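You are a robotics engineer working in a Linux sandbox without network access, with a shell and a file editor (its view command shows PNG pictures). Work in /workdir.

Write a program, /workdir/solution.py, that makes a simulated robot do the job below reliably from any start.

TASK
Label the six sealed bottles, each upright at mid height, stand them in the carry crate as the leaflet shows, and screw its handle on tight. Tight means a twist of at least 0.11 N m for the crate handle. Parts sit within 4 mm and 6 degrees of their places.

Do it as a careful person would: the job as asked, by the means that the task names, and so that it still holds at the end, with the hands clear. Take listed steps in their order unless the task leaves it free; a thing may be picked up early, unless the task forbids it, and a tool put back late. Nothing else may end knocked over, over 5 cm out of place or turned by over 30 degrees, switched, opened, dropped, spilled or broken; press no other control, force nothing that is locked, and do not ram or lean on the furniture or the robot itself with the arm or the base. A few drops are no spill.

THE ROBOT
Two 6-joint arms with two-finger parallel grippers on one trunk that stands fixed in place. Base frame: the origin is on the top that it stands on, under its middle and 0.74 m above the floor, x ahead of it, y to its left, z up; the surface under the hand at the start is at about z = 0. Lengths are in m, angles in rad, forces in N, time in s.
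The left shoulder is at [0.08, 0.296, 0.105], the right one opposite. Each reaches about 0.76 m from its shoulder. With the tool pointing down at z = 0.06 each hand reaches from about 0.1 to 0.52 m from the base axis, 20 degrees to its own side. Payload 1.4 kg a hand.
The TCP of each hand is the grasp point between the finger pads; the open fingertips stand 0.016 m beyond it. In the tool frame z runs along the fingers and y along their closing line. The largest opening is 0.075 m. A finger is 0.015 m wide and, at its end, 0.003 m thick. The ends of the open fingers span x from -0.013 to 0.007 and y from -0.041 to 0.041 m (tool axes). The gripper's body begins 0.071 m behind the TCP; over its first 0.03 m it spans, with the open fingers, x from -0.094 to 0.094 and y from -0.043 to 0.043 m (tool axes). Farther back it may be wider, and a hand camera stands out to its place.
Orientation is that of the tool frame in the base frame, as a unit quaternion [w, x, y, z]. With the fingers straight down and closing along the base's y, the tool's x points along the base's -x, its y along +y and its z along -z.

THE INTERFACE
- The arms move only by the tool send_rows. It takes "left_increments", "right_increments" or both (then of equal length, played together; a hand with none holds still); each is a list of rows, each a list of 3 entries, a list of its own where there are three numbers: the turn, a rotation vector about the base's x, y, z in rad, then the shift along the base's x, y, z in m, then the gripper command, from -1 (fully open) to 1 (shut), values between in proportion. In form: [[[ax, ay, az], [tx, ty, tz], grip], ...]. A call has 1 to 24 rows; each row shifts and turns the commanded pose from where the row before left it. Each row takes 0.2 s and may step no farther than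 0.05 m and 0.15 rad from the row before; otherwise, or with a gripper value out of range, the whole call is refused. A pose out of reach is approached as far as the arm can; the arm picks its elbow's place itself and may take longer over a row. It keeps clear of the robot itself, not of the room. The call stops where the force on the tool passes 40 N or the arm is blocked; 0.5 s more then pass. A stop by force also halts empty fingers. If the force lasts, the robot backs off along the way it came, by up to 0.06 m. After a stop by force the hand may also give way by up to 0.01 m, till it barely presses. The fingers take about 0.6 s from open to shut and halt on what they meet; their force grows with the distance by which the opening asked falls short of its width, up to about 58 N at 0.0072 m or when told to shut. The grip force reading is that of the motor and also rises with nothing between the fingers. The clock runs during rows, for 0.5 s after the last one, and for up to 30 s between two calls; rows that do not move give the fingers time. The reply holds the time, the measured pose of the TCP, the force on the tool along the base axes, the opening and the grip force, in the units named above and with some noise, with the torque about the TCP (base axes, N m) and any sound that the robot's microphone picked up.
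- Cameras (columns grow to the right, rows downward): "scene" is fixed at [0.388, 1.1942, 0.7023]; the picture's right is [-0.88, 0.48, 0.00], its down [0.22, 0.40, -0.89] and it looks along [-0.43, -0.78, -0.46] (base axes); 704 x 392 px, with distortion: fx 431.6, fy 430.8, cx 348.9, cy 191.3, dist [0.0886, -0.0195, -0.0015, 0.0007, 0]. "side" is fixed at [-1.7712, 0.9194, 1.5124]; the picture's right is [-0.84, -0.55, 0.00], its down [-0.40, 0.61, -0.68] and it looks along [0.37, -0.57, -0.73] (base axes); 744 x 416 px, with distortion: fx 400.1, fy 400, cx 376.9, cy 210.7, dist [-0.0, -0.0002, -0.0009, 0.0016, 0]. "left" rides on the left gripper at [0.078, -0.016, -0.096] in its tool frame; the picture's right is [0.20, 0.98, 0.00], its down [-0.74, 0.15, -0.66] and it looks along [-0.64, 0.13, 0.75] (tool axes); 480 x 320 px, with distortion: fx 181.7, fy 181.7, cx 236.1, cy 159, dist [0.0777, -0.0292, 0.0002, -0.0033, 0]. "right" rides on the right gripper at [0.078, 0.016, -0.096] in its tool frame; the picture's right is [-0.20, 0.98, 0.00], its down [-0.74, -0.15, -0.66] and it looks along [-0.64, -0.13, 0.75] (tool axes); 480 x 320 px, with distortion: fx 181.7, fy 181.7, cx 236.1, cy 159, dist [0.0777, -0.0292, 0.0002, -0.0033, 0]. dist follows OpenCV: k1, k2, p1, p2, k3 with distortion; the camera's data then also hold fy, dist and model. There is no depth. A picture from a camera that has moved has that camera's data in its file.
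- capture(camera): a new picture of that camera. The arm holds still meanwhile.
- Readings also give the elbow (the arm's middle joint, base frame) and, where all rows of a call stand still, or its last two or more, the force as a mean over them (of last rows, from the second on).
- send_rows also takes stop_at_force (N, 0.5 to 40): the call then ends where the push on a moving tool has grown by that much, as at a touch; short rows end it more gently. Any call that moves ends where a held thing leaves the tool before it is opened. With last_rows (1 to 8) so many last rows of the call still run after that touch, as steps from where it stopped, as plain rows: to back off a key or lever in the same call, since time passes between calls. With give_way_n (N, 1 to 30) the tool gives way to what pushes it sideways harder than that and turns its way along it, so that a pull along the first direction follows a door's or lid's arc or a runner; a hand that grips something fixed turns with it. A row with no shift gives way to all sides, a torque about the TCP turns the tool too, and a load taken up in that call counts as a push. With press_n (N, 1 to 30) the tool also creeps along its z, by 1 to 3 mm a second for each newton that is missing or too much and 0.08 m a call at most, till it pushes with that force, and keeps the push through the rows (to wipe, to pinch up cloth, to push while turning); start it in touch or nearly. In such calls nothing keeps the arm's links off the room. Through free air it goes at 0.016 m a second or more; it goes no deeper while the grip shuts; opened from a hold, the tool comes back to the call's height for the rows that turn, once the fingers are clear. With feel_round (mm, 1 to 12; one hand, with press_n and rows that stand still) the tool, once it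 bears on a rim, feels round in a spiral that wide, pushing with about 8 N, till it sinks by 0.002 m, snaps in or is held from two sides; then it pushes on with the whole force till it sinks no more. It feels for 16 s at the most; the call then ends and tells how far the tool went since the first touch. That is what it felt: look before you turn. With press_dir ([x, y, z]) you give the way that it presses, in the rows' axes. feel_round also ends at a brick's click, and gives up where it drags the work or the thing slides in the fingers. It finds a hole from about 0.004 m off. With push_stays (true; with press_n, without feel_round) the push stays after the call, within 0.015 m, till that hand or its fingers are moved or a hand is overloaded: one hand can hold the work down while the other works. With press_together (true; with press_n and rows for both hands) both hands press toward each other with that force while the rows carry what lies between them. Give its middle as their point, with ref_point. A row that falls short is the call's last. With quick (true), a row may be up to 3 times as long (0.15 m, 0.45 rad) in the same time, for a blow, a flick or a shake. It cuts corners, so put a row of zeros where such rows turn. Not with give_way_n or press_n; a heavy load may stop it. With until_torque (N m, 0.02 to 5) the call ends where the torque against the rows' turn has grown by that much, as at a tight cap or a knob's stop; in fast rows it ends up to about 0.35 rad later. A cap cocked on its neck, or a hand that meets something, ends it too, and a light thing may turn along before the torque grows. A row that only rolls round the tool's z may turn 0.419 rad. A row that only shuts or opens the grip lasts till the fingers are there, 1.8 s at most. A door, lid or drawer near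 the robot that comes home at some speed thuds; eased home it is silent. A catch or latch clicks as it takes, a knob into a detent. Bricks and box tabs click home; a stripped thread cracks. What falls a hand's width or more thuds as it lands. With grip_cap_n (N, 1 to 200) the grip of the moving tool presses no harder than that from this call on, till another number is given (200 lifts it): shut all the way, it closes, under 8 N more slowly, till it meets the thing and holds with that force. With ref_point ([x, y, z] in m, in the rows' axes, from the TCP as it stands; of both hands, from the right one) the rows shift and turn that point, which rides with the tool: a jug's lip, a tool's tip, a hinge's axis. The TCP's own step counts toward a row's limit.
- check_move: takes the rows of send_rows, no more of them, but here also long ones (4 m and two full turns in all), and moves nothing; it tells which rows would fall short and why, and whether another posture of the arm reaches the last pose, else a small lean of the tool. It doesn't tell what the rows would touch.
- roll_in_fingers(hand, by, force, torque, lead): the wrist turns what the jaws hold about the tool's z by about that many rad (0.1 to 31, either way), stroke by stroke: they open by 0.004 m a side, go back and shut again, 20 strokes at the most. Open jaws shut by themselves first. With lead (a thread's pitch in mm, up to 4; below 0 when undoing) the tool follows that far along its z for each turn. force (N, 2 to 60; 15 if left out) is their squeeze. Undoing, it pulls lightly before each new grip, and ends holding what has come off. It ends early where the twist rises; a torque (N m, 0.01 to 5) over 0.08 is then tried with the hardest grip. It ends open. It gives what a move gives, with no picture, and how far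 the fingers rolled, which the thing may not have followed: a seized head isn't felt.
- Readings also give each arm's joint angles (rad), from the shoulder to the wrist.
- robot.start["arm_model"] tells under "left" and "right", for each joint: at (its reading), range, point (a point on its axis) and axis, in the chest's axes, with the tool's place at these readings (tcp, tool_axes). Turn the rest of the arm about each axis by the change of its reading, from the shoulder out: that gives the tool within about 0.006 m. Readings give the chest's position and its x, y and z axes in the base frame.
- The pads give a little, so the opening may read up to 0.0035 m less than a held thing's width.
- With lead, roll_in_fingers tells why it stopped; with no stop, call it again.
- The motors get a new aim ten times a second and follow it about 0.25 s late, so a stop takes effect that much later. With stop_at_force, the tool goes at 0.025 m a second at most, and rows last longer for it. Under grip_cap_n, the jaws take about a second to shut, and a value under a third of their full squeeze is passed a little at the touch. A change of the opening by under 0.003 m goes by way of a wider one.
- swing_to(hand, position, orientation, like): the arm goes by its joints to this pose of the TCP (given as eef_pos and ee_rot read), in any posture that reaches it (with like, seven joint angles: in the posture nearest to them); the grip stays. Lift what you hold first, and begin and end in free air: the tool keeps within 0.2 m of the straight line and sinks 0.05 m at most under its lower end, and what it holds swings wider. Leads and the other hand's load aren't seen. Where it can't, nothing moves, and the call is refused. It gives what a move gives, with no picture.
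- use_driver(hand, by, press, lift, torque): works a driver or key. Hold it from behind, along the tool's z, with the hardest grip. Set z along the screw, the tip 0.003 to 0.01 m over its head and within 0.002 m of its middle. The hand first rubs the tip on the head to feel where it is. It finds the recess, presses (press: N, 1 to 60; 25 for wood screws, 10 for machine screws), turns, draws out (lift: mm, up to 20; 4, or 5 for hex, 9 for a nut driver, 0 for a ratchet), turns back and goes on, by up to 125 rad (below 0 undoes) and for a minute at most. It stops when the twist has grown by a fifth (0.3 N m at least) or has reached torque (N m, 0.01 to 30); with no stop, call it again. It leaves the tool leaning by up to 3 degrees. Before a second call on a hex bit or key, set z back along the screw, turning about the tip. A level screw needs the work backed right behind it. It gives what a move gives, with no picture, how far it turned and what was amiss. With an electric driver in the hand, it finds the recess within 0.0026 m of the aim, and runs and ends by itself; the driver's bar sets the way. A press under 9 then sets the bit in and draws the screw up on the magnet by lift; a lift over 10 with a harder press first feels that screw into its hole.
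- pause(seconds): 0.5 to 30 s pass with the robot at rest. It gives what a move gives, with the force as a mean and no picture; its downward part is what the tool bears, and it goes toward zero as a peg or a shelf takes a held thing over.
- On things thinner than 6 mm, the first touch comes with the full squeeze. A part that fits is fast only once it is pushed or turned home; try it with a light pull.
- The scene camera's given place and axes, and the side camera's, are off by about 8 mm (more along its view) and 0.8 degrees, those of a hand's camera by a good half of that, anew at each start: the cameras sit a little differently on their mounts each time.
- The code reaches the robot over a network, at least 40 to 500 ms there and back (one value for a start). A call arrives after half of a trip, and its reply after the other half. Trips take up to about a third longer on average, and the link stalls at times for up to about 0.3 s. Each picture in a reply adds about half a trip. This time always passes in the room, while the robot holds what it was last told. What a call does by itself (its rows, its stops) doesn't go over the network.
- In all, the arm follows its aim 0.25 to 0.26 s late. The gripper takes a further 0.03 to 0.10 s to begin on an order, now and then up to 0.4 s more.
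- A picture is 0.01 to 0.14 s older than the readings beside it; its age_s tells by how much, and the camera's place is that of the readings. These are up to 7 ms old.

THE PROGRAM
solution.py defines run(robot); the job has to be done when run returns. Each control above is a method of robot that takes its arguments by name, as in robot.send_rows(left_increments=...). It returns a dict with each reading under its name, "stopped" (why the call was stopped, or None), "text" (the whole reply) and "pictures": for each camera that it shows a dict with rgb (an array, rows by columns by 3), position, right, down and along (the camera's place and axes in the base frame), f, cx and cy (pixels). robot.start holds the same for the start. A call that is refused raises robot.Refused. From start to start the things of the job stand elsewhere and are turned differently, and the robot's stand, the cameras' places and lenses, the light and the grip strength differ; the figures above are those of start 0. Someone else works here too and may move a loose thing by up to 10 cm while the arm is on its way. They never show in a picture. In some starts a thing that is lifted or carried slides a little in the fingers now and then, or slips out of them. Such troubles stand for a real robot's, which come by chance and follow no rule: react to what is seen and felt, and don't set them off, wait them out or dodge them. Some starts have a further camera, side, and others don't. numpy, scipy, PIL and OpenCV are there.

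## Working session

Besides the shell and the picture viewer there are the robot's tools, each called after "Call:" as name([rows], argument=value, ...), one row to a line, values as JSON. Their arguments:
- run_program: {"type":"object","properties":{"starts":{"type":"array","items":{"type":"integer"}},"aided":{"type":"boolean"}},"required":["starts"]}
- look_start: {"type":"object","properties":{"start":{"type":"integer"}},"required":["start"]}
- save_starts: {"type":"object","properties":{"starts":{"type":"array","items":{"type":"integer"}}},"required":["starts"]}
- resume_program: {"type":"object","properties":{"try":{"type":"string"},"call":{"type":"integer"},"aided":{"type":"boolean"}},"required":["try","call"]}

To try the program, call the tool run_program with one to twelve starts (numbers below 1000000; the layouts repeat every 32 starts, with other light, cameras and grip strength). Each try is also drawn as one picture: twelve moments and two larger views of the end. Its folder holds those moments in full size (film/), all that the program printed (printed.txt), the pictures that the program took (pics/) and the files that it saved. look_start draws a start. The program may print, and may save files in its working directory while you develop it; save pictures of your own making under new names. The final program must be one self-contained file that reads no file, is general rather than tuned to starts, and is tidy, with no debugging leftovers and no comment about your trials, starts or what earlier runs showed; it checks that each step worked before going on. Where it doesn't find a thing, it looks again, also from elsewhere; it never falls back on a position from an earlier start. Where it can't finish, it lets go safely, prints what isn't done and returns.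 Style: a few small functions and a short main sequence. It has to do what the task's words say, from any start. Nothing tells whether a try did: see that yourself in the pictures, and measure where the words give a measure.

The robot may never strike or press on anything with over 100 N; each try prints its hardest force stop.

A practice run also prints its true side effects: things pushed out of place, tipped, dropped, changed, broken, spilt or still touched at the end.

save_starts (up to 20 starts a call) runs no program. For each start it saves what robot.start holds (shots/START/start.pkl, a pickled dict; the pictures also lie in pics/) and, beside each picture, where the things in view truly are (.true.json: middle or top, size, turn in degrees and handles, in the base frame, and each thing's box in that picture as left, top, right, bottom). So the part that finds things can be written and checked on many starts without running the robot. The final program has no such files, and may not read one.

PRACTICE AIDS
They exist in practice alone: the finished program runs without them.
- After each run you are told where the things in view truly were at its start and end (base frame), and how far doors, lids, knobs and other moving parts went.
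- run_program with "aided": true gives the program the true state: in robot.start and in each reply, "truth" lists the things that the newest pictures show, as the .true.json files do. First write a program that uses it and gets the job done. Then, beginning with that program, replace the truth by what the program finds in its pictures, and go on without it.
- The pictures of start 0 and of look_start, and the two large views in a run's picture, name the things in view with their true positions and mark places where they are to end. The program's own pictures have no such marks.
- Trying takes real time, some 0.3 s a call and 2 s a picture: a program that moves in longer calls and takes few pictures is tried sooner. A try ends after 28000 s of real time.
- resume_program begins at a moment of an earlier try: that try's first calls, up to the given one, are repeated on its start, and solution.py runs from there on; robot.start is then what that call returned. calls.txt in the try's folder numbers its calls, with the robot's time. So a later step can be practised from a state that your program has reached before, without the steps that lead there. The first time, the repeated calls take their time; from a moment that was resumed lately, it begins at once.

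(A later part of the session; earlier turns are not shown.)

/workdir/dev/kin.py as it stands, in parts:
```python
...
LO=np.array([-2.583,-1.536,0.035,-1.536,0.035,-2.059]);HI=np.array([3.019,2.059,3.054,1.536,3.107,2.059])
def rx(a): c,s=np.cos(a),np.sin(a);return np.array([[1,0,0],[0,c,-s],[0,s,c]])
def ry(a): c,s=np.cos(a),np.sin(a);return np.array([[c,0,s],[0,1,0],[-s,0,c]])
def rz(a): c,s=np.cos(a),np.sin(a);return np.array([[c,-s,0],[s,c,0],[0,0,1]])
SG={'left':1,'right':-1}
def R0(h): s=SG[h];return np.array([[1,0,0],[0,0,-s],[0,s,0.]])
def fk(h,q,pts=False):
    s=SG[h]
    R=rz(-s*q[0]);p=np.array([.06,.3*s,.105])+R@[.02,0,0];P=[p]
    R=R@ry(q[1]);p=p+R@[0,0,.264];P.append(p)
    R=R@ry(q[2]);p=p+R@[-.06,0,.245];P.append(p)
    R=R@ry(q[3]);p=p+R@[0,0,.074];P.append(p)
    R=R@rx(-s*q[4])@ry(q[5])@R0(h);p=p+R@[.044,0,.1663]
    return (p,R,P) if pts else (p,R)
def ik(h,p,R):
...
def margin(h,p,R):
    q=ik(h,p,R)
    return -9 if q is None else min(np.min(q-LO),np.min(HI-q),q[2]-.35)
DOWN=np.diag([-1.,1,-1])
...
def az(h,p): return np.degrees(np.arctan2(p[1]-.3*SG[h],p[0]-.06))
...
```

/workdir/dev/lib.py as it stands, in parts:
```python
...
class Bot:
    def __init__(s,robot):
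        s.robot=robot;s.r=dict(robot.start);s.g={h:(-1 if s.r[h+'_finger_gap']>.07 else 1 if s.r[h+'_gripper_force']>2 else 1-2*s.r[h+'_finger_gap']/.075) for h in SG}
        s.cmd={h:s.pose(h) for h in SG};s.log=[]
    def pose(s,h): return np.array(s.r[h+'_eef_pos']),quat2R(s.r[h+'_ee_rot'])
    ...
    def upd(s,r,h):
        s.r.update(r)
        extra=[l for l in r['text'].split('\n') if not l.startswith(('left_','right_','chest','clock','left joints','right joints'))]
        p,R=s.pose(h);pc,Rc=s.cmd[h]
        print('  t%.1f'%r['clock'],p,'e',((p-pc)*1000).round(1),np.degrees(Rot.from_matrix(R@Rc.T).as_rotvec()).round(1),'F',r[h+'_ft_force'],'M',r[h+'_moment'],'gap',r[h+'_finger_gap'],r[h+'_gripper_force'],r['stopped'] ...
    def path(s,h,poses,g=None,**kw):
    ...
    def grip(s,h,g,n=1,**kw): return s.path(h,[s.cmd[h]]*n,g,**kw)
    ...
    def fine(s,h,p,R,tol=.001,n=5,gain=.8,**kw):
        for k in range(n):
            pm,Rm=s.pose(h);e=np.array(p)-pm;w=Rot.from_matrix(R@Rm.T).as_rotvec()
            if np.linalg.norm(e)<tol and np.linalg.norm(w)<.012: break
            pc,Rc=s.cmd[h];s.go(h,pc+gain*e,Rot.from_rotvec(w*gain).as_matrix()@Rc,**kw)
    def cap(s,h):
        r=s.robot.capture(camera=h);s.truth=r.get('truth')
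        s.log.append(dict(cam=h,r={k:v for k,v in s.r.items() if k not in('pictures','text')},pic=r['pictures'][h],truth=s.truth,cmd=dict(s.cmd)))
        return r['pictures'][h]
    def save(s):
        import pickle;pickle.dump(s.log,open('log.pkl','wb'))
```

View /workdir/tmp/v.png

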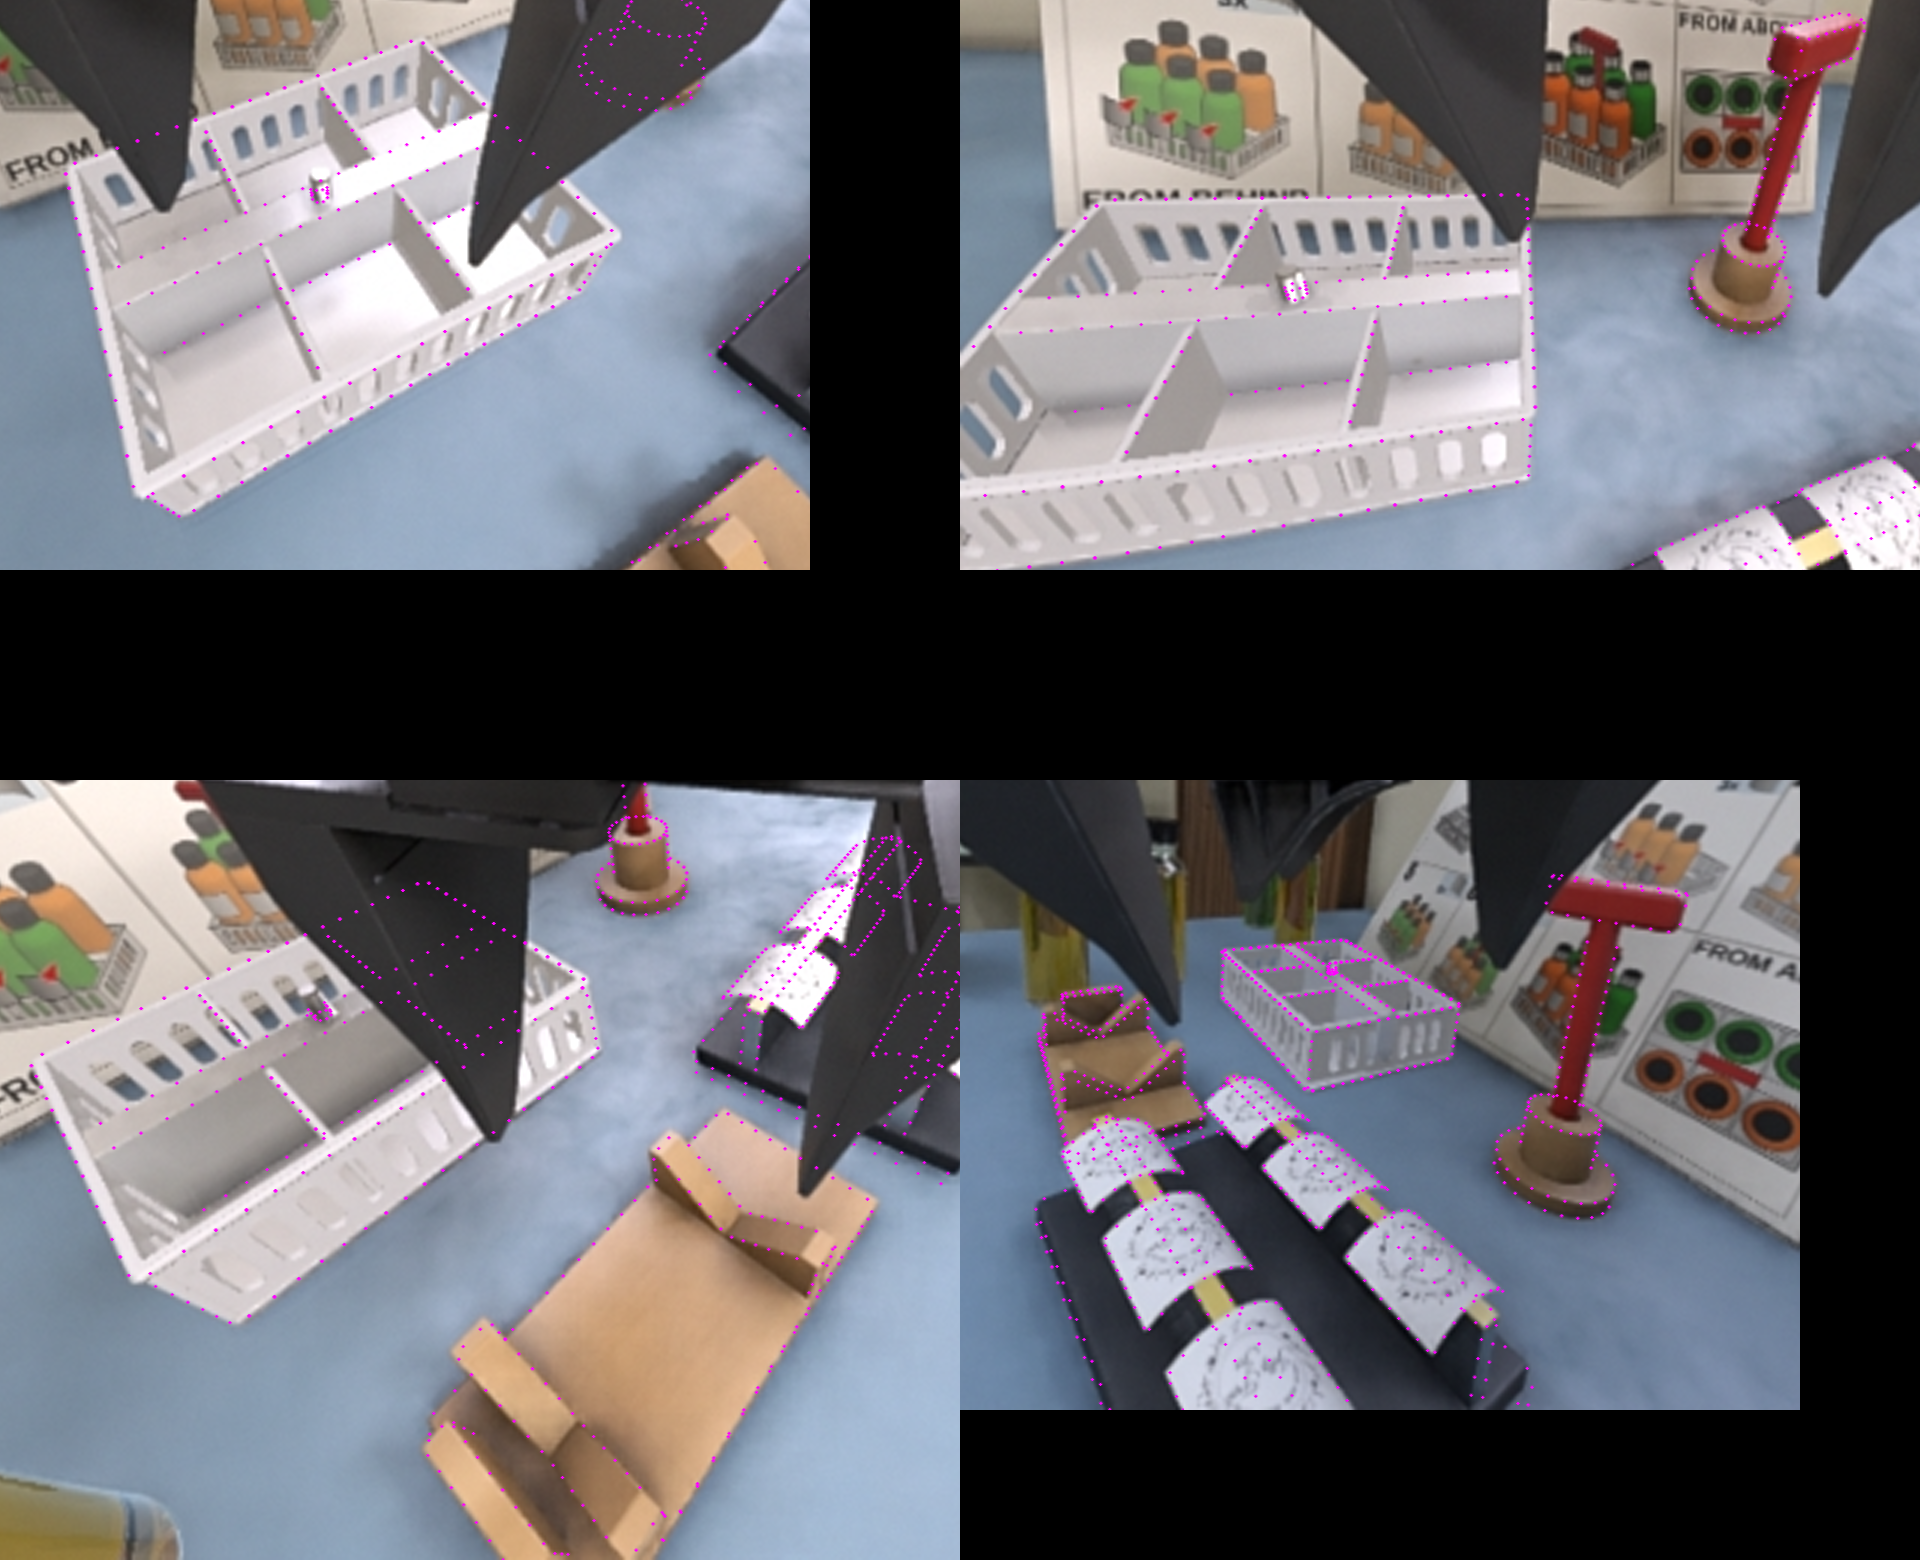

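```bash
cd /workdir
cat > dev/plan.py <<'E'
from kin import *
def axis_rot(a,i):
    c,s=np.cos(a),np.sin(a);R=np.zeros(np.shape(a)+(3,3));j,k=(i+1)%3,(i+2)%3
    R[...,i,i]=1;R[...,j,j]=R[...,k,k]=c;R[...,k,j]=s;R[...,j,k]=-s;return R
def frames(h,Q):
    s=SG[h];Q=np.asarray(Q,float)
    R=axis_rot(-s*Q[...,0],2);p=np.array([.06,.3*s,.105])+R@[.02,0,0];out=[]
    for k,l in((1,[0,0,.264]),(2,[-.06,0,.245]),(3,[0,0,.074])):
        R=R@axis_rot(Q[...,k],1);out.append((p,R));p=p+R@l
    R=R@axis_rot(-s*Q[...,4],0)@axis_rot(Q[...,5],1)@R0(h)
    return out+[(p+R@[.044,0,.1663],R)]
LINKS=[np.array([[0,0,z,.042] for z in(.06,.12,.18,.25)]),np.array([[0,0,0,.045]]+[[-.06,0,z,.034] for z in(.02,.07,.12,.17,.22)]),np.array([[0,0,0,.04],[-.055,0,.074,.04],[0,0,.074,.037]])]
def hand(h,gap):
    S=[[-.044,0,z,.033] for z in(-.1,-.135)]+[[x,y,-.078,.017] for x in(-.08,-.055,-.03,-.005) for y in(-.032,0,.032)]
    S+=[[.086,-.017*SG[h],-.104,.018]]+[[x,-.012*SG[h],-.115,.011] for x in(0,.02,.04,.06)]
    for s in(1,-1):
        for x,z,r in[(.004,.014,.002),(-.006,.012,.002),(.003,.004,.003),(-.011,.002,.003),(.002,-.009,.004),(-.019,-.009,.004),(0,-.024,.007),(-.03,-.024,.006),(-.002,-.04,.01),(-.025,-.04,.01),(-.048,-.042,.008),(-.004,-.056,.013),(-.035,-.058,.013),(-.075,-.06,.012)]:
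            S.append([x,s*(gap/2+r),z,r])
    return np.array(S)
def spheres(h,Q,gap,load=None):
    T=hand(h,gap) if load is None else np.vstack([hand(h,gap),load])
    P=[p[...,None,:]+L[:,:3]@np.swapaxes(R,-1,-2) for (p,R),L in zip(frames(h,Q),LINKS+[T])]
    return np.concatenate(P,-2),np.concatenate([L[:,3] for L in LINKS+[T]])
NARM=sum(len(L) for L in LINKS)
def cyl(x,y,r,top): return ('c',np.array([x,y]),r,top)
def box(x,y,yaw,a,b,top): return ('b',np.array([x,y]),rz(yaw)[:2,:2],np.array([a,b]),top)
def bottle_obs(x,y): return [cyl(x,y,.025,.128),cyl(x,y,.017,.158)]
def dist(P,obs):
    d=P[...,2].copy()
    for o in obs:
        v=P[...,:2]-o[1]
        if o[0]=='c': a=np.hypot(v[...,0],v[...,1])-o[2]
        else:
            w=abs(v@o[2])-o[3];a=np.hypot(np.maximum(w[...,0],0),np.maximum(w[...,1],0))+np.minimum(w.max(-1),0)
        b=P[...,2]-o[-1];d=np.minimum(d,np.hypot(np.maximum(a,0),np.maximum(b,0))+np.minimum(np.maximum(a,b),0))
    return d
def clearance(h,Q,gap,obs,load=None):
    P,r=spheres(h,Q,gap,load);d=(dist(P,obs)-r).min(-1)
    T=P[...,NARM:,:];own=dist(T,[cyl(.06,.3*SG[h],.055,.15)])-r[NARM:]
    up=np.linalg.norm(T[...,None,:]-P[...,None,:4,:],axis=-1)-r[NARM:,None]-.036
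    return np.minimum(d,np.minimum(own.min(-1),up.min((-1,-2))))
def line(a,b,step=.03): return np.linspace(a,b,int(abs(b-a).max()/step)+2)
def route(h,q0,q1,gap,obs,load=None,want=.02,seed=0):
    rng=np.random.default_rng(seed);c0,c1=clearance(h,np.array([q0,q1]),gap,obs,load)
    def free(a,b):
        Q=line(a,b);need=np.minimum(want,np.minimum(c0-.001+.04*abs(Q-q0).max(1),c1-.001+.04*abs(Q-q1).max(1)))
        return (clearance(h,Q,gap,obs,load)>=need).all()
    if free(q0,q1): return [q0,q1]
    trees=[[(q0,None)],[(q1,None)]]
    for it in range(1500):
        T,U=trees[it%2],trees[1-it%2]
        base=T[rng.integers(len(T))][0] if it%3 else q0+(q1-q0)*rng.random()
        q=np.clip(base+rng.normal(size=6)*[.15,.25,.25,.3,.25,.25]+[0,-.1,-.1,-.1,0,0],LO+.05,HI-.05)
        i=min(range(len(T)),key=lambda k:abs(T[k][0]-q).sum())
        if not free(T[i][0],q): continue
        T.append((q,i));j=min(range(len(U)),key=lambda k:abs(U[k][0]-q).sum())
        if free(q,U[j][0]):
            def back(T,k): return [] if k is None else back(T,T[k][1])+[T[k][0]]
            W=back(T,len(T)-1)+back(U,j)[::-1];W=W if it%2==0 else W[::-1];out=[W[0]];k=0
            while k<len(W)-1:
                k=next(m for m in range(len(W)-1,k,-1) if m==k+1 or free(W[k],W[m]));out.append(W[k])
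            return out
def truth_obs(T,skip=()):
    O=[cyl(0,0,.055,.9)]
    for t in T:
        x,y,z=t['centre'];n=t['name'];yaw=np.radians(t['yaw'])
        if any(np.hypot(x-a,y-b)<.02 for a,b in skip): continue
        if n=='sealed bottle' and t['tilt']<10: O+=bottle_obs(x,y)
        elif n=='crate handle': O+=[cyl(x,y,.03,t['foot_top_z'][1])]
        else: O.append(box(x,y,yaw,t['size'][0]/2,t['size'][1]/2,t['foot_top_z'][1]))
        if n=='carry crate': O+=[box(x+.16+k*.04,y,0,.03,.2,.05+k*.05) for k in range(5)]
    return O
E
cat >> dev/lib.py <<'E'
from plan import *
def travel(b,h,p,R,obs,load=None,g=None,gap=None,**kw):
    q0=ik(h,*b.cmd[h]);q1=ik(h,p,R);gap=gap or b.r[h+'_finger_gap']
    W=route(h,q0,q1,gap,obs,load);P=[]
    for a,c in zip(W,W[1:]):
        for n in range(1,100):
            Q=[fk(h,q) for q in np.linspace(a,c,n+1)]
            if all(np.linalg.norm(u[0]-v[0])<.04 and Rot.from_matrix(u[1]@v[1].T).magnitude()<.13 for u,v in zip(Q,Q[1:])): break
        P+=Q[1:]
    return b.path(h,P,g,**kw)
E
python3 - <<'E'
import re
s=open('/workdir/dev/lib.py').read()
s=s.replace("s.cmd={h:s.pose(h) for h in SG};s.log=[]","s.cmd={h:s.pose(h) for h in SG};s.log=[];s.moves=[];s.quiet=False")
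s=s.replace("        print('  t%.1f'","        s.moves.append((h,ik(h,pc,Rc),s.q(h),r['stopped']))\n        if not s.quiet or extra or r['stopped']: print('  t%.1f'")
s=s.replace("pickle.dump(s.log,open('log.pkl','wb'))","pickle.dump(s.log,open('log.pkl','wb'));pickle.dump(s.moves,open('moves.pkl','wb'))")
s=s.replace("cmd=dict(s.cmd)))","cmd=dict(s.cmd),move=len(s.moves)))")
open('/workdir/dev/lib.py','w').write(s)
E
cat > solution.py <<'E'
import sys; sys.path.insert(0,'/workdir/dev')
from lib import *
L='left'
CAMP=np.array([.078,-.0162,-.0966]);ALONG=np.array([-.6431,.1331,.7542])
def run(robot):
    b=Bot(robot);b.quiet=True;T=list(robot.start['truth']);rng=np.random.default_rng(1)
    c=[t for t in T if t['name']=='carry crate'][0]['centre'];lab=np.mean([t['centre'] for t in T if t['name']=='sticky label'],0)
    obs=truth_obs(T)+[box(.3,-.45,0,.3,.25,.45),box(.2,lab[1]+.12,0,.1,.2,.05),box(.3,lab[1]-.3,0,.25,.12,.12)]
    n=0
    while n<26:
        p=np.array([rng.uniform(.12,.45),rng.uniform(lab[1]-.05,c[1]+.2),rng.uniform(.08,.28)])
        R=rz(np.radians(az(L,p)))@ry(-np.radians(rng.uniform(-15,50)))@rx(np.radians(rng.uniform(-45,45)))@DOWN@rz(rng.uniform(-2,2))
        if margin(L,p,R)<.08 or clearance(L,ik(L,p,R),.075,obs)<.03: continue
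        cp=p+R@CAMP;good=0
        for t in(c,lab):
            d=R.T@(np.array(t)-cp);dd=np.linalg.norm(d);d/=dd
            good+=dd<.33 and d@ALONG>.7 and d[0]>-.55
        if not good: continue
        if route(L,ik(L,*b.cmd[L]),ik(L,p,R),.075,obs) is None: continue
        travel(b,L,p,R,obs);b.grip(L,-1);b.cap(L);n+=1
        if n%4==0:
            for k in range(3): b.fine(L,p,R,n=1)
            b.cap(L)
    b.save()
E
```

```text
(no output)
```

Call:
run_program(starts=[0,11,25], aided=true)

```text
start 0: the program ran to its end; ended at 146 s after 102 calls; force stops 0; side effects: none; picture: runs/009_start0/film.png
truly, at the start (base frame, m): carry crate middle [0.377, 0.058, 0.031], turned -92.0 degrees; sealed bottle middle [0.188, 0.19, 0.079], turned -57.0 degrees; sticky label middle [0.18, -0.088, 0.042], turned -173.0 degrees; sealed bottle middle [0.275, 0.202, 0.079], turned 50.0 degrees; sticky label middle [0.186, -0.143, 0.042], turned -173.0 degrees; sealed bottle middle [0.456, 0.264, 0.079], turned 102.0 degrees; sticky label middle [0.193, -0.198, 0.042], turned -173.0 degrees; sealed bottle middle [0.009, 0.148, 0.079], turned 95.0 degrees; sticky label middle [0.245, -0.081, 0.042], turned -173.0 degrees; sealed bottle middle [0.284, 0.363, 0.079], turned 7.0 degrees; sticky label middle [0.252, -0.135, 0.042], turned -173.0 degrees; sealed bottle middle [0.46, 0.366, 0.079], turned 98.0 degrees; crate handle middle [0.394, -0.15, 0.088], turned -59.0 degrees; funnel lid middle [0.386, -0.363, 0.013], turned -90.0 degrees; funnel lid middle [0.298, -0.363, 0.013], turned -90.0 degrees; filling funnel middle [0.386, -0.453, 0.041], turned -90.0 degrees
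truly, at the end (base frame, m): carry crate middle [0.377, 0.058, 0.031], turned -92.0 degrees; sealed bottle middle [0.188, 0.19, 0.079], turned -57.0 degrees; sticky label middle [0.18, -0.088, 0.042], turned -173.0 degrees; sealed bottle middle [0.275, 0.202, 0.079], turned 50.0 degrees; sticky label middle [0.186, -0.143, 0.042], turned -173.0 degrees; sealed bottle middle [0.456, 0.264, 0.079], turned 102.0 degrees; sticky label middle [0.193, -0.198, 0.042], turned -173.0 degrees; sealed bottle middle [0.009, 0.148, 0.079], turned 95.0 degrees; sticky label middle [0.245, -0.081, 0.042], turned -173.0 degrees; sealed bottle middle [0.284, 0.363, 0.079], turned 7.0 degrees; sticky label middle [0.252, -0.135, 0.042], turned -173.0 degrees; sealed bottle middle [0.46, 0.366, 0.079], turned 98.0 degrees; sticky label middle [0.258, -0.19, 0.042], turned -173.0 degrees; crate handle middle [0.394, -0.15, 0.088], turned -59.0 degrees; funnel lid middle [0.386, -0.363, 0.013], turned -90.0 degrees; bottle cradle middle [0.203, 0.045, 0.018], turned -90.0 degrees

start 11: the program ran to its end; ended at 123 s after 95 calls; force stops 0; side effects: none; picture: runs/009_start11/film.png
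truly, at the start (base frame, m): carry crate middle [0.361, 0.284, 0.031], turned -70.0 degrees; sealed bottle middle [0.136, 0.438, 0.079], turned 14.0 degrees; sticky label middle [0.166, 0.105, 0.042], turned -174.0 degrees; sealed bottle middle [0.278, 0.452, 0.079], turned -78.0 degrees; sticky label middle [0.171, 0.05, 0.042], turned -174.0 degrees; sealed bottle middle [0.389, 0.529, 0.079], turned 68.0 degrees; sticky label middle [0.176, -0.005, 0.042], turned -174.0 degrees; sealed bottle middle [0.149, 0.58, 0.079], turned 74.0 degrees; sticky label middle [0.231, 0.111, 0.042], turned -174.0 degrees; sealed bottle middle [0.302, 0.572, 0.079], turned 109.0 degrees; sticky label middle [0.237, 0.056, 0.042], turned -174.0 degrees; sealed bottle middle [0.441, 0.62, 0.079], turned -11.0 degrees; sticky label middle [0.242, 0.002, 0.042], turned -174.0 degrees; crate handle middle [0.345, 0.058, 0.088], turned -82.0 degrees; filling funnel middle [0.386, -0.203, 0.041], turned -90.0 degrees; filling funnel middle [0.298, -0.203, 0.041], turned -90.0 degrees
truly, at the end (base frame, m): carry crate middle [0.361, 0.284, 0.031], turned -70.0 degrees; sealed bottle middle [0.136, 0.438, 0.079], turned 14.0 degrees; sticky label middle [0.166, 0.105, 0.042], turned -174.0 degrees; sealed bottle middle [0.278, 0.452, 0.079], turned -78.0 degrees; sticky label middle [0.171, 0.05, 0.042], turned -174.0 degrees; sealed bottle middle [0.389, 0.529, 0.079], turned 68.0 degrees; sticky label middle [0.176, -0.005, 0.042], turned -174.0 degrees; sealed bottle middle [0.149, 0.58, 0.079], turned 74.0 degrees; sticky label middle [0.231, 0.111, 0.042], turned -174.0 degrees; sealed bottle middle [0.302, 0.572, 0.079], turned 109.0 degrees; sticky label middle [0.237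, 0.056, 0.042], turned -174.0 degrees; sealed bottle middle [0.441, 0.62, 0.079], turned -11.0 degrees; sticky label middle [0.242, 0.002, 0.042], turned -174.0 degrees; crate handle middle [0.345, 0.058, 0.088], turned -82.0 degrees; filling funnel middle [0.386, -0.203, 0.041], turned -90.0 degrees; filling funnel middle [0.298, -0.203, 0.041], turned -90.0 degrees

start 25: the program ran to its end; ended at 135 s after 99 calls; force stops 0; side effects: none; picture: runs/009_start25/film.png
truly, at the start (base frame, m): carry crate middle [0.394, 0.361, 0.031], turned 77.0 degrees; sealed bottle middle [0.158, 0.471, 0.079], turned -15.0 degrees; sticky label middle [0.258, 0.183, 0.042], turned -177.0 degrees; sealed bottle middle [0.314, 0.564, 0.079], turned -118.0 degrees; sticky label middle [0.26, 0.128, 0.042], turned -177.0 degrees; sealed bottle middle [0.427, 0.562, 0.079], turned 17.0 degrees; sticky label middle [0.262, 0.073, 0.042], turned -177.0 degrees; sealed bottle middle [0.237, 0.68, 0.079], turned 68.0 degrees; sticky label middle [0.324, 0.186, 0.042], turned -177.0 degrees; sealed bottle middle [0.333, 0.663, 0.079], turned 18.0 degrees; sticky label middle [0.326, 0.131, 0.042], turned -177.0 degrees; sealed bottle middle [0.417, 0.671, 0.079], turned 161.0 degrees; sticky label middle [0.328, 0.076, 0.042], turned -177.0 degrees; crate handle middle [0.451, 0.163, 0.088], turned -71.0 degrees; drip tray middle [0.428, -0.315, 0.011], turned -90.0 degrees; stand base middle [0.318, -0.315, 0.111], turned -90.0 degrees
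truly, at the end (base frame, m): carry crate middle [0.394, 0.361, 0.031], turned 77.0 degrees; sealed bottle middle [0.158, 0.471, 0.079], turned -15.0 degrees; sticky label middle [0.258, 0.183, 0.042], turned -177.0 degrees; sealed bottle middle [0.314, 0.564, 0.079], turned -118.0 degrees; sticky label middle [0.26, 0.128, 0.042], turned -177.0 degrees; sealed bottle middle [0.427, 0.562, 0.079], turned 17.0 degrees; sticky label middle [0.262, 0.073, 0.042], turned -177.0 degrees; sealed bottle middle [0.237, 0.68, 0.079], turned 68.0 degrees; sticky label middle [0.324, 0.186, 0.042], turned -177.0 degrees; sealed bottle middle [0.333, 0.663, 0.079], turned 18.0 degrees; sticky label middle [0.326, 0.131, 0.042], turned -177.0 degrees; sealed bottle middle [0.417, 0.671, 0.079], turned 161.0 degrees; sticky label middle [0.328, 0.076, 0.042], turned -177.0 degrees; crate handle middle [0.451, 0.163, 0.088], turned -71.0 degrees; drip tray middle [0.428, -0.315, 0.011], turned -90.0 degrees; stand base middle [0.318, -0.315, 0.111], turned -90.0 degrees
```

```bash
cd /workdir; ls; ls dev runs; wc -l dev/*.py
```

```text
dev
pics
runs
shots
solution.py
start0
tmp
dev:
__pycache__
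common.py
geom.py
kin.py
kin0.py
lib.py
plan.py
view.py
vis.py

runs:
002_start1
004_start0
005_start0
006_start0
007_start0
008_start0
009_start0
009_start11
009_start25
   25 dev/common.py
  107 dev/geom.py
   57 dev/kin.py
   17 dev/kin0.py
   63 dev/lib.py
   72 dev/plan.py
   15 dev/view.py
  101 dev/vis.py
  457 total
```

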